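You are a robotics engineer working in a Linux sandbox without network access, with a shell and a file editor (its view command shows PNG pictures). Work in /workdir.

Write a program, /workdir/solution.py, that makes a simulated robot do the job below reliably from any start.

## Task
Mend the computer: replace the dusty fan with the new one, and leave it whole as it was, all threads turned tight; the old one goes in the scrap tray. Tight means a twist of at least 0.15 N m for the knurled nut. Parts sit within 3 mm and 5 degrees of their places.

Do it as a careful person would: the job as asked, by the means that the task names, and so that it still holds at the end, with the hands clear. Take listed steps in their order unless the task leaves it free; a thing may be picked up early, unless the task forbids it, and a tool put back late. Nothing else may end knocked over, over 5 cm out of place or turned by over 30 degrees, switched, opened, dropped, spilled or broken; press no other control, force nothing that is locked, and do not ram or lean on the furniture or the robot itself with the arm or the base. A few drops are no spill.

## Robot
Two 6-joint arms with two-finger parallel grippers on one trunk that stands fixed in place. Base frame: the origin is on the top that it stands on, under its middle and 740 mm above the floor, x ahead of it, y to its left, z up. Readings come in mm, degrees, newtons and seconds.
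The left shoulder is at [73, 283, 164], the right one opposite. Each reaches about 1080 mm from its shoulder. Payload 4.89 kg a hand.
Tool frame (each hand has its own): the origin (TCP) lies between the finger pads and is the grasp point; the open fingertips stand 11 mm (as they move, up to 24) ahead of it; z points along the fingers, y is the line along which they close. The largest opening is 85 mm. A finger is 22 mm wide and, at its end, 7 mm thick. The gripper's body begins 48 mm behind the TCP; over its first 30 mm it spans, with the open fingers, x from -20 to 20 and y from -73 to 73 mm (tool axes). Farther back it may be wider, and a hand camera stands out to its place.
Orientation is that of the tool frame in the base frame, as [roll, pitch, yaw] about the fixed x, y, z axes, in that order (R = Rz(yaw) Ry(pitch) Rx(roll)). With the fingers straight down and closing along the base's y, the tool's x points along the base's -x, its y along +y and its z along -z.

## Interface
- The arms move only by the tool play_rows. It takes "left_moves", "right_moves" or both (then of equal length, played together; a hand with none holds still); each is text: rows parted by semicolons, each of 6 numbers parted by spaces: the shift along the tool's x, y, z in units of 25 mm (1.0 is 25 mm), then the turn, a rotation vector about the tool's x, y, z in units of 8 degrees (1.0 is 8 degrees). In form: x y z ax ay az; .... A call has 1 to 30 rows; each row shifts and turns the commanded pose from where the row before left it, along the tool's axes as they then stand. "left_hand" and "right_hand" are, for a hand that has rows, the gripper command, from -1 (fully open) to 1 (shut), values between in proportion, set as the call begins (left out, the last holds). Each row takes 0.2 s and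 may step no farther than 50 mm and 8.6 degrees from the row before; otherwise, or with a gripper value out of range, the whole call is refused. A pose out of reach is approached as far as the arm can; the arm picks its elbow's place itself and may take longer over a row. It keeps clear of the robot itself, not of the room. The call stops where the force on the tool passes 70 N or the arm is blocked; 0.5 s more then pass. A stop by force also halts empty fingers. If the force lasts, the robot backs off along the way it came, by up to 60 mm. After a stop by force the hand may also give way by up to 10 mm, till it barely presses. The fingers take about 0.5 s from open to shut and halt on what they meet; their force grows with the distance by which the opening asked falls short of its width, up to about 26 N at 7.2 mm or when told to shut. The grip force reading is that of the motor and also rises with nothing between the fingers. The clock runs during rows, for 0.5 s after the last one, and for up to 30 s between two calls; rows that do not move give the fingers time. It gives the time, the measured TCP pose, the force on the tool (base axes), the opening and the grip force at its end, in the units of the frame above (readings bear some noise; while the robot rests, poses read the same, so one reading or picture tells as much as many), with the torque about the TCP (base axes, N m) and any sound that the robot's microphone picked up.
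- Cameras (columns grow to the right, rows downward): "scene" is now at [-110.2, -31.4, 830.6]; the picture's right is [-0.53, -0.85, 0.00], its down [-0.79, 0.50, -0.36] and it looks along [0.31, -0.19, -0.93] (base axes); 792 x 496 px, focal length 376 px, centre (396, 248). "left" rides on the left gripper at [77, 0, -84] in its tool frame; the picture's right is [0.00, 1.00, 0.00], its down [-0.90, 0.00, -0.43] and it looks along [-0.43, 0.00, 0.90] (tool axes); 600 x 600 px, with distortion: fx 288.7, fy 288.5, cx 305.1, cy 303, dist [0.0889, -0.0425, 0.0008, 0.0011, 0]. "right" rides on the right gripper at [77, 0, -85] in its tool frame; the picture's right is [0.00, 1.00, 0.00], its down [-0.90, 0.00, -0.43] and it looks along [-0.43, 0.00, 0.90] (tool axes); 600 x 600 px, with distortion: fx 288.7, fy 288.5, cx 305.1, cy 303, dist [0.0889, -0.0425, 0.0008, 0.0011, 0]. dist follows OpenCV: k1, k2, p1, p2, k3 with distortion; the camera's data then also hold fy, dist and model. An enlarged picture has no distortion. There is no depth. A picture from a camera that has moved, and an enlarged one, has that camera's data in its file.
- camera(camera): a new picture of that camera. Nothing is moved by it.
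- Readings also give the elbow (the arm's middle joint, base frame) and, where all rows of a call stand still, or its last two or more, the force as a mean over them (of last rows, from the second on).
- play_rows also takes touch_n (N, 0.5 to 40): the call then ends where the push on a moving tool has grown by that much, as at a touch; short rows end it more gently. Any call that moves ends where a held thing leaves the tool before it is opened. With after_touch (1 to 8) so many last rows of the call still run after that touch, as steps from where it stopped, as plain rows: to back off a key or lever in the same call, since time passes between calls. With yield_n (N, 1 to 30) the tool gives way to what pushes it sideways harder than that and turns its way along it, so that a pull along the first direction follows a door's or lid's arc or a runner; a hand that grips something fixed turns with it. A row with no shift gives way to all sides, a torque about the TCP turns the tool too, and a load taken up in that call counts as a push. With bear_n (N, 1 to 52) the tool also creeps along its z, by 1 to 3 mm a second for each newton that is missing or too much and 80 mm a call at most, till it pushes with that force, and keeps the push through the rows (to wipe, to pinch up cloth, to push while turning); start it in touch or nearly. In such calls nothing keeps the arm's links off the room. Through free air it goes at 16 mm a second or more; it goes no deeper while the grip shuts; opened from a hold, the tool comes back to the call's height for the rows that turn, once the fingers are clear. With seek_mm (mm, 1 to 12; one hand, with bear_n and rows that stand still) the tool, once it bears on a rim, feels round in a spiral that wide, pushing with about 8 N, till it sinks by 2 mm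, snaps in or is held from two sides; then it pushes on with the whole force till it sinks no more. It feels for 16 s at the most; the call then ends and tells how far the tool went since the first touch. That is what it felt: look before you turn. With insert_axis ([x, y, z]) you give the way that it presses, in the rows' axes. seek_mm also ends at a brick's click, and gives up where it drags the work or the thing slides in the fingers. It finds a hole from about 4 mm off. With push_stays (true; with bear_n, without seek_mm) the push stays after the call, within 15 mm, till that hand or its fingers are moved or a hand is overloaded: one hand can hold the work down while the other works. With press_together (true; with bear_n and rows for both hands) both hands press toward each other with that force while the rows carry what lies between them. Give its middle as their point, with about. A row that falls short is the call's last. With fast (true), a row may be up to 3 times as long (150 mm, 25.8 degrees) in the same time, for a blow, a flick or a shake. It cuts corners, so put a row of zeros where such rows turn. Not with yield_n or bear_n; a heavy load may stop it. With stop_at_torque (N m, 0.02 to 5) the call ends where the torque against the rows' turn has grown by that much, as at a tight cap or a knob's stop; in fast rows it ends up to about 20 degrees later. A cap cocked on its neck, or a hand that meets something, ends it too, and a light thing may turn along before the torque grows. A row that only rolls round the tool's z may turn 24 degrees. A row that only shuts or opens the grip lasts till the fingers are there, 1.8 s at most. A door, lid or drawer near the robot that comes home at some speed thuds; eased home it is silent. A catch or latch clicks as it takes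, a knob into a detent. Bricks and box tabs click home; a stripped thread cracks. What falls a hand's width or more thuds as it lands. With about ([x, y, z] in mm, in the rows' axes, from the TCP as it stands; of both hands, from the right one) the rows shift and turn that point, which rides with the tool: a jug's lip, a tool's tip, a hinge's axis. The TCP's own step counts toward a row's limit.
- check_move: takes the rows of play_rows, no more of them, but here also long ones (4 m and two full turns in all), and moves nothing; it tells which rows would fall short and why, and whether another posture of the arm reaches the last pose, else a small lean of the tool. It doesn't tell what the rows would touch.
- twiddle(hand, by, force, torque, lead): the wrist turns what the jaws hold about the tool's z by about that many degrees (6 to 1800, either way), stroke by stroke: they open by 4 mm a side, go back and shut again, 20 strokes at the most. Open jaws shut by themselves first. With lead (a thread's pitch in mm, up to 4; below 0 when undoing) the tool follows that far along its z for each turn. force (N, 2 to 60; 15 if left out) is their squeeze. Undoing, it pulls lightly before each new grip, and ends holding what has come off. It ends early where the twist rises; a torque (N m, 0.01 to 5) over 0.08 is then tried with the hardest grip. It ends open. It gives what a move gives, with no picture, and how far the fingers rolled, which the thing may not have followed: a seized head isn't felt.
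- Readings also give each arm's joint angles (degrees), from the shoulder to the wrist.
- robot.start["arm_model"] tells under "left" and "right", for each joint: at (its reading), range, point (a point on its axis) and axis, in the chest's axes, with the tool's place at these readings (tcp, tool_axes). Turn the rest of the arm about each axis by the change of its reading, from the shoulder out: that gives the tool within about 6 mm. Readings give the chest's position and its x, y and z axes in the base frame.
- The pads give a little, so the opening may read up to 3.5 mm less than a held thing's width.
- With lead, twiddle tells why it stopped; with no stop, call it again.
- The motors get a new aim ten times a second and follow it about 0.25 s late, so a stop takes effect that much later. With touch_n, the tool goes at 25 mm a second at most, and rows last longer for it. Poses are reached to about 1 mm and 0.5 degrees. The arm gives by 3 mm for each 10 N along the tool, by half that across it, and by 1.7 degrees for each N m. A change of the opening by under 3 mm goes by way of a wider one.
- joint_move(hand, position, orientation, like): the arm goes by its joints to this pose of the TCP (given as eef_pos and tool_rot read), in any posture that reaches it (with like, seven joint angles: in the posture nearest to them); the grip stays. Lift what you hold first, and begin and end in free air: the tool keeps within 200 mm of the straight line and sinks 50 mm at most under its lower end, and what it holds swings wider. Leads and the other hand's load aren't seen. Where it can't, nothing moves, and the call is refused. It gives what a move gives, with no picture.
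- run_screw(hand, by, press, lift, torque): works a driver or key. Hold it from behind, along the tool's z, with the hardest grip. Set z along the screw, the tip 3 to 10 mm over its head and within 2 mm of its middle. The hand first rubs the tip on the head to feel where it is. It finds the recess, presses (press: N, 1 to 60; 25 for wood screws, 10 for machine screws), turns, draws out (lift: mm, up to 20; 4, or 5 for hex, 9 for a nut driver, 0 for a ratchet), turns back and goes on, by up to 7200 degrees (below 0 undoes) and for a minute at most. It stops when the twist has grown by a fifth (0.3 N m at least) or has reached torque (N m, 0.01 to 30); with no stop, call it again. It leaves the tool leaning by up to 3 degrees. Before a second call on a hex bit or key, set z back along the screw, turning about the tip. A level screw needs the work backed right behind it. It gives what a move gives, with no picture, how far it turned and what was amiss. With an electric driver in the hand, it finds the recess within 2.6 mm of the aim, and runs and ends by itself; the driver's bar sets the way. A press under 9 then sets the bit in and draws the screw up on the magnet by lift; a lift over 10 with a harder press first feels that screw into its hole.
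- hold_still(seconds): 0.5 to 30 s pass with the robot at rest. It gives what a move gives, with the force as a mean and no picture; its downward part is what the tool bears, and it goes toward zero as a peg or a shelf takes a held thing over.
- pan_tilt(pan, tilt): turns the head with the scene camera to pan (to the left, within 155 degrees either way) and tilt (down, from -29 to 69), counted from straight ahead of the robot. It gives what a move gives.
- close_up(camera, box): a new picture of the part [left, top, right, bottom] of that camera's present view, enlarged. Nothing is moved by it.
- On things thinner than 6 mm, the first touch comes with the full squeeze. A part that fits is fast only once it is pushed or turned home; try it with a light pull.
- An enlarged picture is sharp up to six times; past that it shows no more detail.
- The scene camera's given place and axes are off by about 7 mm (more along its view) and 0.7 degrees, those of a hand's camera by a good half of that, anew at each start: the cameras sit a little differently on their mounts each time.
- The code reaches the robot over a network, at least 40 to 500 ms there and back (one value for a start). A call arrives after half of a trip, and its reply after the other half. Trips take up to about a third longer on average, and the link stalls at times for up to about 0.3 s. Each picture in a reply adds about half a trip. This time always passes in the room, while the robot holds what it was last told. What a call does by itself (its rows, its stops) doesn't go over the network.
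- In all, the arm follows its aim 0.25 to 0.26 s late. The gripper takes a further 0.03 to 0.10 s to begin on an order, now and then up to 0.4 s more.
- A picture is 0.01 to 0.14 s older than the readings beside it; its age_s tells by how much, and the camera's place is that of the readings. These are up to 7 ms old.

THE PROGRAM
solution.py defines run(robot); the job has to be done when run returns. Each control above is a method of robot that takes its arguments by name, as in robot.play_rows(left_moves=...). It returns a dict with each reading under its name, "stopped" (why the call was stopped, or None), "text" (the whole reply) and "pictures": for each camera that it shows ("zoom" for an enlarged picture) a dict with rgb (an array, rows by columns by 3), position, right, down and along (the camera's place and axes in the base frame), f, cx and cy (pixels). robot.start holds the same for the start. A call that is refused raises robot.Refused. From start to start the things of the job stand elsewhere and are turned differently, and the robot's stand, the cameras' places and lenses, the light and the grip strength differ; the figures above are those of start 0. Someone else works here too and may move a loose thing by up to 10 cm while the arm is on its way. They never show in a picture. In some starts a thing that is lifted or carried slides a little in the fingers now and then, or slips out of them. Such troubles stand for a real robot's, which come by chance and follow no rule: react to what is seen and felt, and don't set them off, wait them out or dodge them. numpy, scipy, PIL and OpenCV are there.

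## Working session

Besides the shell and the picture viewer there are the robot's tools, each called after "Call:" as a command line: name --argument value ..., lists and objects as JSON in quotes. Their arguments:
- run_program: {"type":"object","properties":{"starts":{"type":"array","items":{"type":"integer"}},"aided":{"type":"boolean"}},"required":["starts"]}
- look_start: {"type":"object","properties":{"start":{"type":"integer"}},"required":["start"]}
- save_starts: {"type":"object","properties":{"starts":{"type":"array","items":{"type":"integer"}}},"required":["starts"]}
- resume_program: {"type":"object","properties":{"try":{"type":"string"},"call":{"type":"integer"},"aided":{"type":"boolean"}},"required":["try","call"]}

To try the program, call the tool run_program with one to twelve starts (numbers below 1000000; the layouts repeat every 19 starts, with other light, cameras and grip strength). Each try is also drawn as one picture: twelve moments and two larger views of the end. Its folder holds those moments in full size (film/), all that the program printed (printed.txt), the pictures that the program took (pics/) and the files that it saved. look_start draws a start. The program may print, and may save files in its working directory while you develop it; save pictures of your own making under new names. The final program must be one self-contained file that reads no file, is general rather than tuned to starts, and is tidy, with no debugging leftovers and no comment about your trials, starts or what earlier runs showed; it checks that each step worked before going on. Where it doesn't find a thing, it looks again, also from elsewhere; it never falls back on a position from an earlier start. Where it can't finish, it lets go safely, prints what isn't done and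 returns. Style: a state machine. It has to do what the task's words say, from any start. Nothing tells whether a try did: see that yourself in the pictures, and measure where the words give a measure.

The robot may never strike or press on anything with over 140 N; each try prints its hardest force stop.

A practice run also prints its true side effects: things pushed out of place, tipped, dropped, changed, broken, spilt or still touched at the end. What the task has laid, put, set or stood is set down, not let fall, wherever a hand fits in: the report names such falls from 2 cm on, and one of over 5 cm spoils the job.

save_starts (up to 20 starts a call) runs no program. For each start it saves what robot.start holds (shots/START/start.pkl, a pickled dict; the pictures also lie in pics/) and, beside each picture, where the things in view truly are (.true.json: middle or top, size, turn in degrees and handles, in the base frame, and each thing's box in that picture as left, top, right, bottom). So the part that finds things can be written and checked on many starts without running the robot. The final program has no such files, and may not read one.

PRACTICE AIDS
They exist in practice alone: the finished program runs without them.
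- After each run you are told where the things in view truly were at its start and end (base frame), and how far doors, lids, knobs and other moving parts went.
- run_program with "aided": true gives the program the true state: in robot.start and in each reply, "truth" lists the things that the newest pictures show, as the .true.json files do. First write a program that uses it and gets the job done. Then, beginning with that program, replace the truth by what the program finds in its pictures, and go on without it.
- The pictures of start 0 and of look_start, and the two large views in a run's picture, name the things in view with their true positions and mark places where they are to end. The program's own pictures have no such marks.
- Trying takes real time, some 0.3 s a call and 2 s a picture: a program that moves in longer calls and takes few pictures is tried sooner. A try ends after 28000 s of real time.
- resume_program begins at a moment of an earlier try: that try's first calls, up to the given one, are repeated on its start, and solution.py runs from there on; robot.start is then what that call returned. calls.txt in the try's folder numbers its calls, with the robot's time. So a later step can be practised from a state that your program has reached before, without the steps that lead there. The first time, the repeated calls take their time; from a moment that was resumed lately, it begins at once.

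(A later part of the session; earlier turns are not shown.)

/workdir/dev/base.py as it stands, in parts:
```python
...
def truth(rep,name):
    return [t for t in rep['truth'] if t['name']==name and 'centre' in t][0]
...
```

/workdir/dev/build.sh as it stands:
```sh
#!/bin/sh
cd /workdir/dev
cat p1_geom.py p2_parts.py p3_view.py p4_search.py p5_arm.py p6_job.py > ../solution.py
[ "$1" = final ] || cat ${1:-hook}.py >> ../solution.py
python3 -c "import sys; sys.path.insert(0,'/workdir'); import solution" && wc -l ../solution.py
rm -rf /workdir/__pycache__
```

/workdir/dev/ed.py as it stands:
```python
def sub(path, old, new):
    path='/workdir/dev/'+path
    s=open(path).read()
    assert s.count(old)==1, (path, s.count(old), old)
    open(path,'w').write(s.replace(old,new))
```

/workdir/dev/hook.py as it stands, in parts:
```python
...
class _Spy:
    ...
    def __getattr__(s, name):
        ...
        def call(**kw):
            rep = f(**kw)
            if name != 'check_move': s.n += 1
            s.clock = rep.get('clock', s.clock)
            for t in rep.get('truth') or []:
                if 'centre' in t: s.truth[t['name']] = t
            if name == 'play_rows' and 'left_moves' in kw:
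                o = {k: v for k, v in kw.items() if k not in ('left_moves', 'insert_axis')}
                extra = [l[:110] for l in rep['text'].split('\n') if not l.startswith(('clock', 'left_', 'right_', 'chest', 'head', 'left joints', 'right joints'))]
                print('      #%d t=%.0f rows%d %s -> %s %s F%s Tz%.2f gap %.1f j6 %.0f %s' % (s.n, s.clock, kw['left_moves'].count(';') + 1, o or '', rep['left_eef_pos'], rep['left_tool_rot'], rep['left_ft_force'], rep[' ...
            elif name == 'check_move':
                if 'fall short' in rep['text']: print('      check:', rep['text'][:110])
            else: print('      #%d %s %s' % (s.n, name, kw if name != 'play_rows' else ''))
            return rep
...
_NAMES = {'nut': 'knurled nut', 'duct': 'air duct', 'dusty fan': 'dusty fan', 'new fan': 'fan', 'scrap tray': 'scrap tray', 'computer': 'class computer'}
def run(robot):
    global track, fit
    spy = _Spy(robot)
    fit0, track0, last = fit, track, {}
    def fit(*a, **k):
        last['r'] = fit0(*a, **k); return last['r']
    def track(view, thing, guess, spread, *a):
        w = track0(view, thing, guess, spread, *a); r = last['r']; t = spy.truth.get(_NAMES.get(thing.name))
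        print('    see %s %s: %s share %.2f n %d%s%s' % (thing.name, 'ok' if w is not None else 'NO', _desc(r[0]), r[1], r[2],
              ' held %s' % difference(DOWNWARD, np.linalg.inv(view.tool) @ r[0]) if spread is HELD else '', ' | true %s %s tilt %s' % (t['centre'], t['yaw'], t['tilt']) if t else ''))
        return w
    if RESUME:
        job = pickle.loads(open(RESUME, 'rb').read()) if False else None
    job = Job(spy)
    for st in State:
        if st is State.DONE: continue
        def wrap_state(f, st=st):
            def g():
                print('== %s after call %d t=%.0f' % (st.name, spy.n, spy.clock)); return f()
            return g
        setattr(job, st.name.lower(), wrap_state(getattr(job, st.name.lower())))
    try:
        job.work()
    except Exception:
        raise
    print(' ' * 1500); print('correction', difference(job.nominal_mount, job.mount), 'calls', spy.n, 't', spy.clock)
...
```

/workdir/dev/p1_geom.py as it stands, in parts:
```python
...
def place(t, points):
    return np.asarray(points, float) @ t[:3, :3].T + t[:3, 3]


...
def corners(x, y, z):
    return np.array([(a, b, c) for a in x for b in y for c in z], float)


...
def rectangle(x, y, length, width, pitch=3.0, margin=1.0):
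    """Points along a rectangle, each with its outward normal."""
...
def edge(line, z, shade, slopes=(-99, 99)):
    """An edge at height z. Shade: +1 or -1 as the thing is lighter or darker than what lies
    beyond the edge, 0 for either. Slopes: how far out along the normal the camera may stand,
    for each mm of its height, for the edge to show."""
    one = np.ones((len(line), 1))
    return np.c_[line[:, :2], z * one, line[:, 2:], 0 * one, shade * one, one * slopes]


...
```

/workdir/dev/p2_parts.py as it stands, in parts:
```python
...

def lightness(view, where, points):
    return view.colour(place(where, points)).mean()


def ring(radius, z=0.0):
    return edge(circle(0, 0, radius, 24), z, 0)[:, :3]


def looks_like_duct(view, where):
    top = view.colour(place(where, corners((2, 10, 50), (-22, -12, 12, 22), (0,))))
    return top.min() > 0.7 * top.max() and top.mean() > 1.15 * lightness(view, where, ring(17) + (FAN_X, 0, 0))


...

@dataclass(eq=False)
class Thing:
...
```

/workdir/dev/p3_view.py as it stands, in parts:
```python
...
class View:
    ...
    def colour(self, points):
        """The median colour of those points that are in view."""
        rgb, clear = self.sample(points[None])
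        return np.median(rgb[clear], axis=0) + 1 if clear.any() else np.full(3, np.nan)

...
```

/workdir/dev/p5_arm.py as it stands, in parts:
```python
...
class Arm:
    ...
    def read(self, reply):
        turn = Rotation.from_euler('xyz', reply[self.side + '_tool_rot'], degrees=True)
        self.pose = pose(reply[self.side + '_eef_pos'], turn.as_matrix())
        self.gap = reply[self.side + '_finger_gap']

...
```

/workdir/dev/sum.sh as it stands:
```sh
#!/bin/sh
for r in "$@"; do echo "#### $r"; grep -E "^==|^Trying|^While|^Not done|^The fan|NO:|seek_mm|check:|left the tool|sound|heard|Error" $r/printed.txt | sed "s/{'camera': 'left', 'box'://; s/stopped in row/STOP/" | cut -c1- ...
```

View /tmp/m.png

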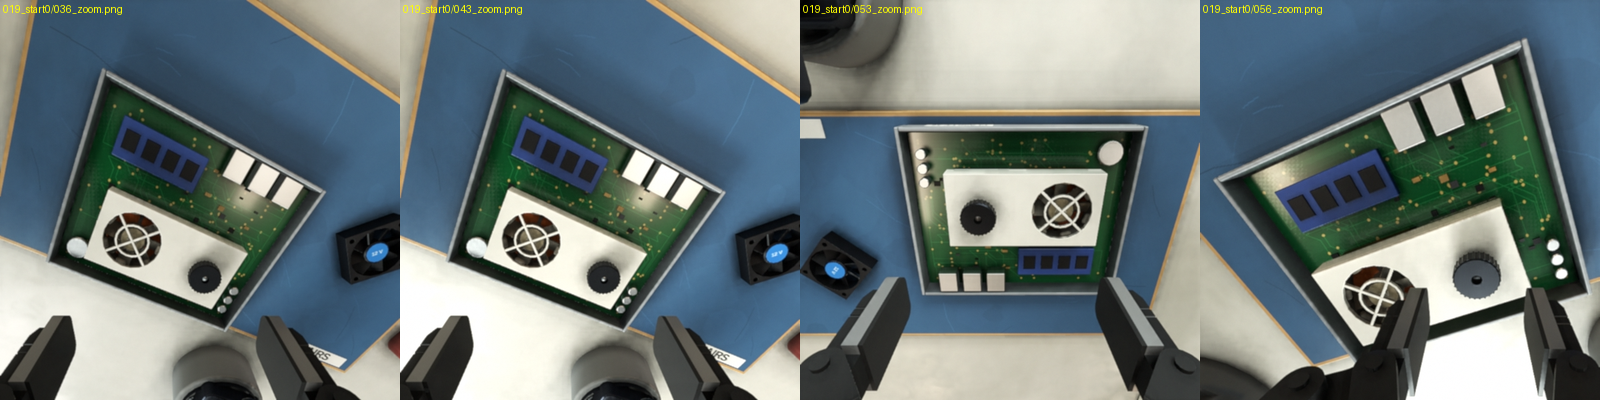

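View /workdir/runs/019_start3/film.png

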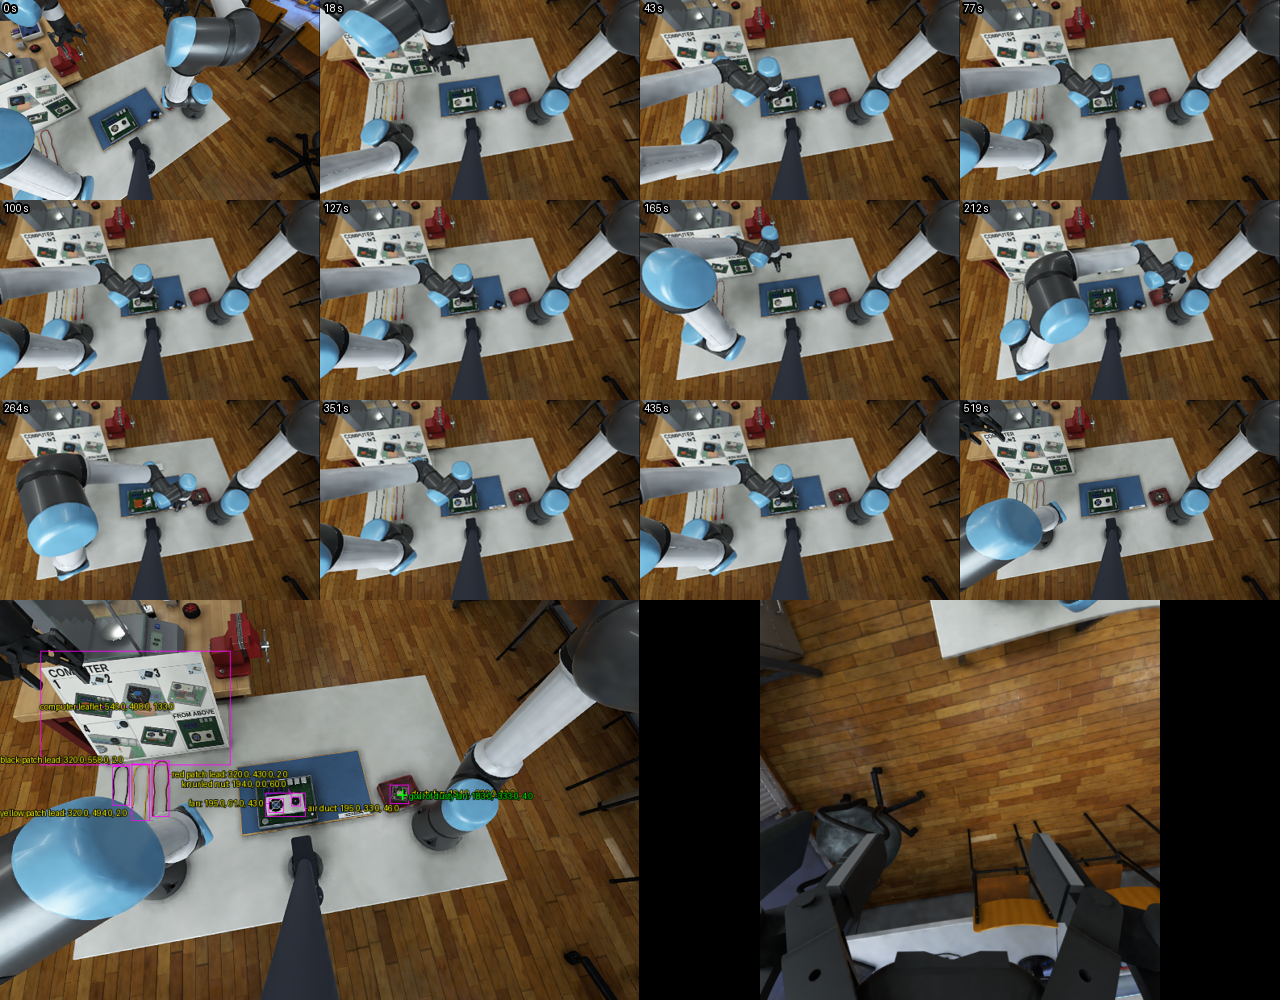

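```bash
cd /workdir; ls runs/019_start3/film; grep -E "^==|#.*rows" runs/019_start3/printed.txt | awk '{ if (match($0,/F\[[^]]*\]/)) { s=substr($0,RSTART+2,RLENGTH-3); split(s,a,","); m=sqrt(a[1]^2+a[2]^2+a[3]^2); if (m>5) print } else print }' | cut -c1-170 | head -40; sed -n '/== FIT_NUT/,/== RUN_NUT/p' runs/019_start3/printed.txt | cut -c1-170 | head -20
```

```text
00_0s.png
01_18s.png
02_43s.png
03_77s.png
04_100s.png
05_127s.png
06_165s.png
07_212s.png
08_264s.png
09_351s.png
10_435s.png
11_519s.png
== SURVEY after call 0 t=0
      #1 play_rows 
      #2 play_rows 
== CALIBRATE after call 6 t=12
== UNSCREW after call 22 t=44
      #57 t=105 rows13  -> [195.1, 0.4, 84.4] [179.8, 0.0, -84.0] F[-3.2, 2.0, 4.0] Tz0.00 gap 24.4 j6 150 
== STOW_NUT after call 86 t=160
== STOW_DUCT after call 93 t=174
== SCRAP_FAN after call 112 t=207
== FIT_FAN after call 135 t=249
== FIT_DUCT after call 156 t=285
== FIT_NUT after call 184 t=327
== RUN_NUT after call 208 t=364
== TIGHTEN after call 270 t=473
== INSPECT after call 288 t=503
== FIT_NUT after call 184 t=327
      #185 t=331 rows11  -> [433.4, 32.7, 72.1] [-180.0, -0.2, 89.2] F[-0.6, 0.0, -0.2] Tz0.00 gap 72.1 j6 -59 
      #186 close_up {'camera': 'left', 'box': [186, 198, 399, 411]}
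    see nut NO: [433.   31.7  14.1] yaw -84.9 tilt 0.1 share 0.00 n 48 | true [443.0, -57.0, 7.0] 120.0 tilt 0
      #187 t=334 rows6  -> [433.9, 32.1, 164.9] [-180.0, -0.1, 89.2] F[0.5, 0.2, -0.1] Tz0.00 gap 72.1 j6 -59 
      #188 camera {'camera': 'left'}
    see nut ok: [442.9 -56.8  14.7] yaw 0.0 tilt 0.0 share 1.00 n 48 | true [443.0, -57.0, 7.0] 120.0 tilt 0
      #189 t=337 rows7  -> [442.5, -58.0, 71.2] [-179.8, 0.0, 89.2] F[-0.3, 0.8, 0.3] Tz0.00 gap 72.1 j6 -52 
      #190 close_up {'camera': 'left', 'box': [193, 194, 411, 412]}
    see nut ok: [442.7 -57.2  14.6] yaw 0.0 tilt 0.0 share 1.00 n 48 | true [443.0, -57.0, 7.0] 120.0 tilt 0
      #191 t=339 rows3 {'left_hand': 0.0117647058823529} -> [442.6, -57.4, 70.2] [-179.8, 0.1, 90.2] F[-0.2, 0.0, 0.5] Tz-0.01 gap 42.0 j6 -51 
      #192 t=341 rows6 {'touch_n': 6} -> [443.1, -56.9, 40.7] [-179.8, 0.1, 90.2] F[-1.1, -0.2, 0.5] Tz0.02 gap 42.0 j6 -51 
      #193 close_up {'camera': 'left', 'box': [212, 250, 389, 427]}
    see nut ok: [442.8 -56.8  14.7] yaw 0.0 tilt 0.0 share 1.00 n 48 | true [443.0, -57.0, 7.0] 120.0 tilt 0
      #194 t=344 rows7 {'touch_n': 6} -> [443.2, -57.4, 29.7] [-179.8, 0.1, 90.2] F[0.0, 0.4, -1.1] Tz-0.02 gap 42.0 j6 -51 
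      #195 close_up {'camera': 'left', 'box': [204, 254, 397, 447]}
    see nut ok: [443.1 -57.2  15. ] yaw 0.0 tilt 0.0 share 0.98 n 48 | true [443.0, -57.0, 7.0] 120.0 tilt 0
      #196 t=346 rows3 {'left_hand': 1.0} -> [443.1, -57.4, 29.7] [-179.8, 0.1, 90.2] F[1.5, 0.6, -0.9] Tz-0.01 gap 24.9 j6 -51 
      #197 t=351 rows24  -> [193.4, -0.2, 101.4] [-179.8, 0.1, 90.2] F[0.1, 0.0, -0.8] Tz0.03 gap 24.9 j6 -35 
      #198 close_up {'camera': 'left', 'box': [154, 14, 558, 418]}
```

```bash
cd /workdir; python3 -c "
import cv2,numpy as np
a=cv2.imread('runs/019_start3/pics/007_scene.png');print(a.shape)
import glob
fs=sorted(glob.glob('runs/019_start3/film/*.png'))
ref=cv2.imread(fs[2],0).astype(np.float32);print(ref.shape)
h,w=ref.shape
box=(slice(int(.2*h),int(.36*h)),slice(int(.24*w),int(.35*w)))
for f in fs[1:]:
    b=cv2.imread(f,0).astype(np.float32);print(f[-12:],np.round(cv2.phaseCorrelate(ref[box],b[box])[0],2))
"; sed -n '/== STOW_DUCT/,/== SCRAP_FAN/p' runs/019_start17/printed.txt | cut -c1-220 | sed -n 12,36p;  sed -n '/== FIT_DUCT/,/== FIT_NUT/p' runs/019_start17/printed.txt | cut -c1-250 | sed -n 12,42p
```

```text
      #101 close_up {'camera': 'left', 'box': [136, 154, 503, 520]}
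    see duct ok: [195.6  32.3  53.4] yaw -90.4 tilt 0.1 share 0.94 n 173 | true [195.0, 33.0, 46.0] -91.0 tilt 0
      #102 t=162 rows3 {'left_hand': 1.0} -> [195.4, 32.5, 61.6] [179.7, -0.2, -90.3] F[-0.6, 0.5, 0.0] Tz0.01 gap 56.9 j6 141 
      #103 t=164 rows6 {'touch_n': 12} -> [194.4, 33.1, 79.1] [179.7, -0.2, -90.3] F[0.5, 0.1, -0.1] Tz-0.01 gap 56.9 j6 141 
      #104 t=170 rows23  -> [448.6, -84.0, 55.3] [-179.9, -0.2, -90.3] F[-0.2, -0.2, -0.8] Tz-0.01 gap 56.9 j6 130 
      #105 t=172 rows7 {'touch_n': 6} -> [447.5, -84.6, 38.0] [180.0, -0.1, -90.3] F[-1.7, -0.6, 7.4] Tz0.03 gap 21.4 j6 130 ['stopped in row 7 (left hand): the force on the tool changed by as much as was asked; the comm
Trying to put the duct aside: the duct has slipped out of the fingers.
      #106 t=174 rows3 {'left_hand': 0.21411764705882352} -> [447.7, -84.2, 37.8] [180.0, -0.1, -90.2] F[-0.2, 0.2, -0.3] Tz0.01 gap 34.1 j6 130 
      #107 t=175 rows5  -> [447.8, -83.5, 66.2] [180.0, -0.1, -90.2] F[1.0, -0.1, -0.2] Tz-0.01 gap 34.1 j6 130 
== STOW_DUCT after call 107 t=175
      #108 t=177 rows4  -> [449.4, -83.8, 104.5] [180.0, -0.1, -90.2] F[0.7, -0.1, 0.1] Tz0.03 gap 34.1 j6 130 
      #109 close_up {'camera': 'left', 'box': [163, 118, 472, 427]}
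    see duct ok: [447.3 -83.4  13.9] yaw -89.3 tilt 0.1 share 0.96 n 136 | true [447.0, -83.0, 7.0] -90.0 tilt 0
      #110 t=178 rows4 {'left_hand': -0.6941176470588235} -> [448.4, -82.3, 66.4] [179.9, 0.0, -89.4] F[-0.2, 0.5, -0.2] Tz-0.02 gap 71.9 j6 131 
      #111 t=180 rows7 {'touch_n': 6} -> [447.8, -82.2, 32.9] [179.8, 0.0, -89.4] F[-0.7, 0.7, -0.3] Tz0.04 gap 71.9 j6 131 
      #112 close_up {'camera': 'left', 'box': [150, 155, 486, 490]}
    see duct ok: [447.  -83.6  13.9] yaw -89.3 tilt 0.1 share 0.89 n 174 | true [447.0, -83.0, 7.0] -90.0 tilt 0
      #113 t=182 rows2  -> [447.9, -83.3, 34.0] [179.9, 0.0, -89.4] F[0.5, 0.7, 0.2] Tz0.02 gap 71.9 j6 131 
      #114 t=182 rows2  -> [446.8, -83.4, 34.8] [179.9, 0.0, -89.4] F[0.0, 0.6, 0.3] Tz0.02 gap 71.9 j6 131 
      #115 t=184 rows7 {'touch_n': 6} -> [447.8, -83.5, 21.5] [179.8, 0.0, -89.4] F[-0.5, -1.0, 0.1] Tz0.01 gap 71.9 j6 131 
      #116 close_up {'camera': 'left', 'box': [137, 152, 506, 522]}
    see duct ok: [447.2 -83.6  14. ] yaw -89.3 tilt 0.1 share 0.90 n 172 | true [447.0, -83.0, 7.0] -90.0 tilt 0
      #117 t=186 rows2  -> [447.0, -83.3, 22.5] [179.9, 0.0, -89.4] F[0.4, 1.8, -0.3] Tz0.00 gap 71.9 j6 131 
      #118 t=187 rows3 {'left_hand': 1.0} -> [447.0, -83.4, 22.6] [179.9, 0.0, -89.4] F[0.0, 0.1, 0.3] Tz0.01 gap 56.9 j6 131 
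      #119 t=189 rows6  -> [449.4, -82.1, 52.0] [179.9, -0.1, -90.4] F[0.0, -0.2, 0.5] Tz0.03 gap 56.9 j6 130 
      #183 t=278 rows6 {'touch_n': 6} -> [447.9, -82.8, 22.6] [-179.5, -0.4, 89.5] F[-0.4, -0.8, 0.2] Tz-0.02 gap 72.1 j6 -50 
      #184 close_up {'camera': 'left', 'box': [141, 157, 502, 518]}
    see duct ok: [448.7 -82.9  14. ] yaw -90.3 tilt 0.2 share 0.96 n 193 | true [449.0, -83.0, 7.0] -91.0 tilt 0
      #185 t=279 rows2  -> [448.6, -82.4, 22.4] [-179.5, -0.4, 89.4] F[-0.2, -0.3, 0.2] Tz-0.02 gap 72.1 j6 -50 
      #186 t=280 rows3 {'left_hand': 1.0} -> [448.6, -82.4, 22.5] [-179.5, -0.4, 89.5] F[0.8, 0.1, 0.4] Tz0.04 gap 56.5 j6 -50 
      #187 t=284 rows25  -> [351.8, -36.9, 62.9] [-179.9, -0.1, 89.5] F[0.6, 0.4, 0.4] Tz0.01 gap 0.0 j6 -47 ['stopped in row 14 (left hand): the held thing left the tool; the commanded pose is now the measured one']
Trying to fit the duct: the duct has slipped out of the fingers.
      #188 t=285 rows3 {'left_hand': 0.7176470588235294} -> [351.9, -37.0, 62.8] [-179.9, -0.1, 89.5] F[-0.8, 0.0, 0.3] Tz0.01 gap 12.1 j6 -47 
      #189 t=286 rows4  -> [351.9, -36.1, 77.5] [-179.9, -0.1, 89.5] F[0.1, -0.1, 0.6] Tz-0.05 gap 12.1 j6 -48 
== FIT_DUCT after call 189 t=286
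      #190 t=289 rows9  -> [195.2, 32.9, 149.4] [180.0, -0.1, 89.5] F[0.0, 0.7, -0.1] Tz-0.03 gap 12.1 j6 -39 
      #191 close_up {'camera': 'left', 'box': [130, 24, 561, 455]}
    see computer ok: [195.3  33.4  53.6] yaw -90.4 tilt 0.1 share 0.98 n 302 | true [213.0, 31.0, 37.0] -91.0 tilt 0
      #192 t=291 rows8  -> [354.5, -39.5, 132.0] [-179.9, -0.1, 89.4] F[0.2, -0.5, 0.6] Tz0.03 gap 12.1 j6 -47 
      #193 close_up {'camera': 'left', 'box': [154, 116, 461, 423]}
    see duct NO: [351.  -37.5  53.5] yaw -94.6 tilt 0.1 share 0.06 n 140 | true [415.0, -71.0, 7.0] -83.0 tilt 0
    see duct NO: [391.3  -1.5  53.8] yaw 96.9 tilt 0.0 share 0.22 n 133 | true [415.0, -71.0, 7.0] -83.0 tilt 0
    see duct NO: [368.9 -37.1  49.8] yaw 6.9 tilt 0.0 share 0.22 n 199 | true [415.0, -71.0, 7.0] -83.0 tilt 0
    see duct NO: [324.6 -42.   54.3] yaw -62.3 tilt 0.0 share 0.09 n 150 | true [415.0, -71.0, 7.0] -83.0 tilt 0
    see duct NO: [381.3 -52.   57. ] yaw -119.4 tilt 0.0 share 0.15 n 142 | true [415.0, -71.0, 7.0] -83.0 tilt 0
      #194 t=293 rows5  -> [353.6, -38.6, 203.9] [-179.9, -0.1, 89.5] F[0.3, -0.3, 0.2] Tz-0.02 gap 12.1 j6 -47 
      #195 camera {'camera': 'left'}
    see duct ok: [414.9 -70.3  14.3] yaw -83.0 tilt 0.0 share 0.86 n 154 | true [415.0, -71.0, 7.0] -83.0 tilt 0
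      #196 t=296 rows7  -> [416.0, -70.2, 93.0] [-179.9, -0.1, 89.4] F[0.2, -0.3, -0.9] Tz0.02 gap 12.1 j6 -49 
      #197 close_up {'camera': 'left', 'box': [125, 103, 453, 431]}
    see duct ok: [414.8 -70.8  14.3] yaw -83.2 tilt 0.0 share 0.97 n 143 | true [415.0, -71.0, 7.0] -83.0 tilt 0
      #198 t=297 rows3 {'left_hand': -0.6941176470588235} -> [415.6, -72.0, 69.3] [-179.9, -0.1, 96.8] F[-0.5, 0.3, 0.2] Tz0.00 gap 72.0 j6 -42 
      #199 t=299 rows7 {'touch_n': 6} -> [416.3, -71.7, 35.2] [-179.9, -0.1, 96.8] F[-0.4, 0.1, -1.5] Tz-0.01 gap 72.0 j6 -42 
      #200 close_up {'camera': 'left', 'box': [147, 156, 479, 487]}
    see duct ok: [414.9 -70.3  13.8] yaw -83.1 tilt 0.0 share 0.99 n 193 | true [415.0, -71.0, 7.0] -83.0 tilt 0
      #201 t=300 rows2  -> [415.3, -71.3, 35.3] [-179.9, -0.1, 96.8] F[0.3, 0.1, 0.5] Tz0.00 gap 72.0 j6 -42 [ WARN:0@0.009] global loadsave.cpp:275 findDecoder imread_('runs/019_start3/pics/007_scene.png'): can't open/read file: check file path/integrity
Traceback (most recent call last):
  File "<string>", line 3, in <module>
    a=cv2.imread('runs/019_start3/pics/007_scene.png');print(a.shape)
                                                             ^^^^^^^
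AttributeError: 'NoneType' object has no attribute 'shape'
```

```bash
cd /workdir; python3 -c "
import cv2,numpy as np
import glob
fs=sorted(glob.glob('runs/019_start3/film/*.png'))
ref=cv2.imread(fs[2],0).astype(np.float32);print(ref.shape)
h,w=ref.shape
box=(slice(int(.2*h),int(.36*h)),slice(int(.24*w),int(.35*w)))
for f in fs[1:]:
    b=cv2.imread(f,0).astype(np.float32);print(f[-12:],np.round(cv2.phaseCorrelate(ref[box],b[box])[0],2))
"; cd dev; python3 - <<'EOF'
from ed import sub
sub('p2_parts.py','''def lightness(view, where, points):
    return view.colour(place(where, points)).mean()


def ring''','''def ring''')
s=open('p2_parts.py').read()
a=s.index('def looks_like_duct'); b=s.index('@dataclass')
s=s[:a]+'''def tint(view, where, points):
    """The colour at points of a thing, as parts of red, green and blue that add up to 1."""
    colour = view.colour(place(where, points)) + 10
    return colour / colour.sum()


def looks_like_duct(view, where):
    return np.ptp(tint(view, where, corners((2, 10, 50), (-22, -12, 12, 22), (0,)))) < 0.12


def looks_like_nut(view, where):
    return np.ptp(tint(view, where, ring(8))) < 0.14


def has_blue_label(view, where):
    red, _, blue = tint(view, where, ring(6))
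    return blue > red + 0.08


def has_dusty_label(view, where):
    red, _, blue = tint(view, where, ring(6))
    return blue < red + 0.08


def looks_like_tray(view, where):
    red, green, blue = tint(view, where, edge(rectangle(0, 0, 112, 92, 6, 12), -2, 0)[:, :3])
    return red > max(green, blue) + 0.05


def looks_like_computer(view, where):
    red, green, _ = tint(view, where, corners(range(-60, 70, 8), (-44, -38, 36, 42), (-32,)))
    return green > red - 0.04


'''+s[b:]
open('p2_parts.py','w').write(s)
sub('p3_view.py',"np.median(rgb[clear], axis=0) + 1 if","np.median(rgb[clear], axis=0) if")
sub('hook.py',"""        w = track0(view, thing, guess, spread, *a); r = last['r']; t = spy.truth.get(_NAMES.get(thing.name))
""","""        last['t'] = None
        w = track0(view, thing, guess, spread, *a); r = last['r']; t = spy.truth.get(_NAMES.get(thing.name))
        if last['t'] is not None: print('     tint', thing.name, '%.3f %.3f %.3f' % tuple(last['t']), 'share %.2f' % r[1])
""")
sub('hook.py',"    global track, fit\n","    global track, fit, tint\n    tint0 = tint\n    def tint(*a):\n        last['t'] = tint0(*a); return last['t']\n")
sub('hook.py',"""                if 'centre' in t: s.truth[t['name']] = t
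""","""                if 'centre' in t:
                    o = s.truth.get(t['name'])
                    if o and t['name'] not in _NAMES.values() and np.abs(np.subtract(o['centre'], t['centre'])).max() > 1.5 and 'plug' not in t['name']: print('MOVED', t['name'], o['centre'], t['centre'])
                    s.truth[t['name']] = t
""")
EOF
sed -i 's/|Error"/|Error|^MOVED"/; s/|check:|/|/' sum.sh; ./build.sh
```

```text
(400, 640)
m/01_18s.png [-0.42 -0.16]
m/02_43s.png [0. 0.]
m/03_77s.png [-0.19 -0.17]
/04_100s.png [-0.2  -0.13]
/05_127s.png [-0.24 -0.1 ]
/06_165s.png [-0.05  0.3 ]
/07_212s.png [-0.58  0.12]
/08_264s.png [0.18 0.4 ]
/09_351s.png [-0.23  0.1 ]
/10_435s.png [-0.17 -0.21]
/11_519s.png [-0.21  0.29]
1288 ../solution.py
```

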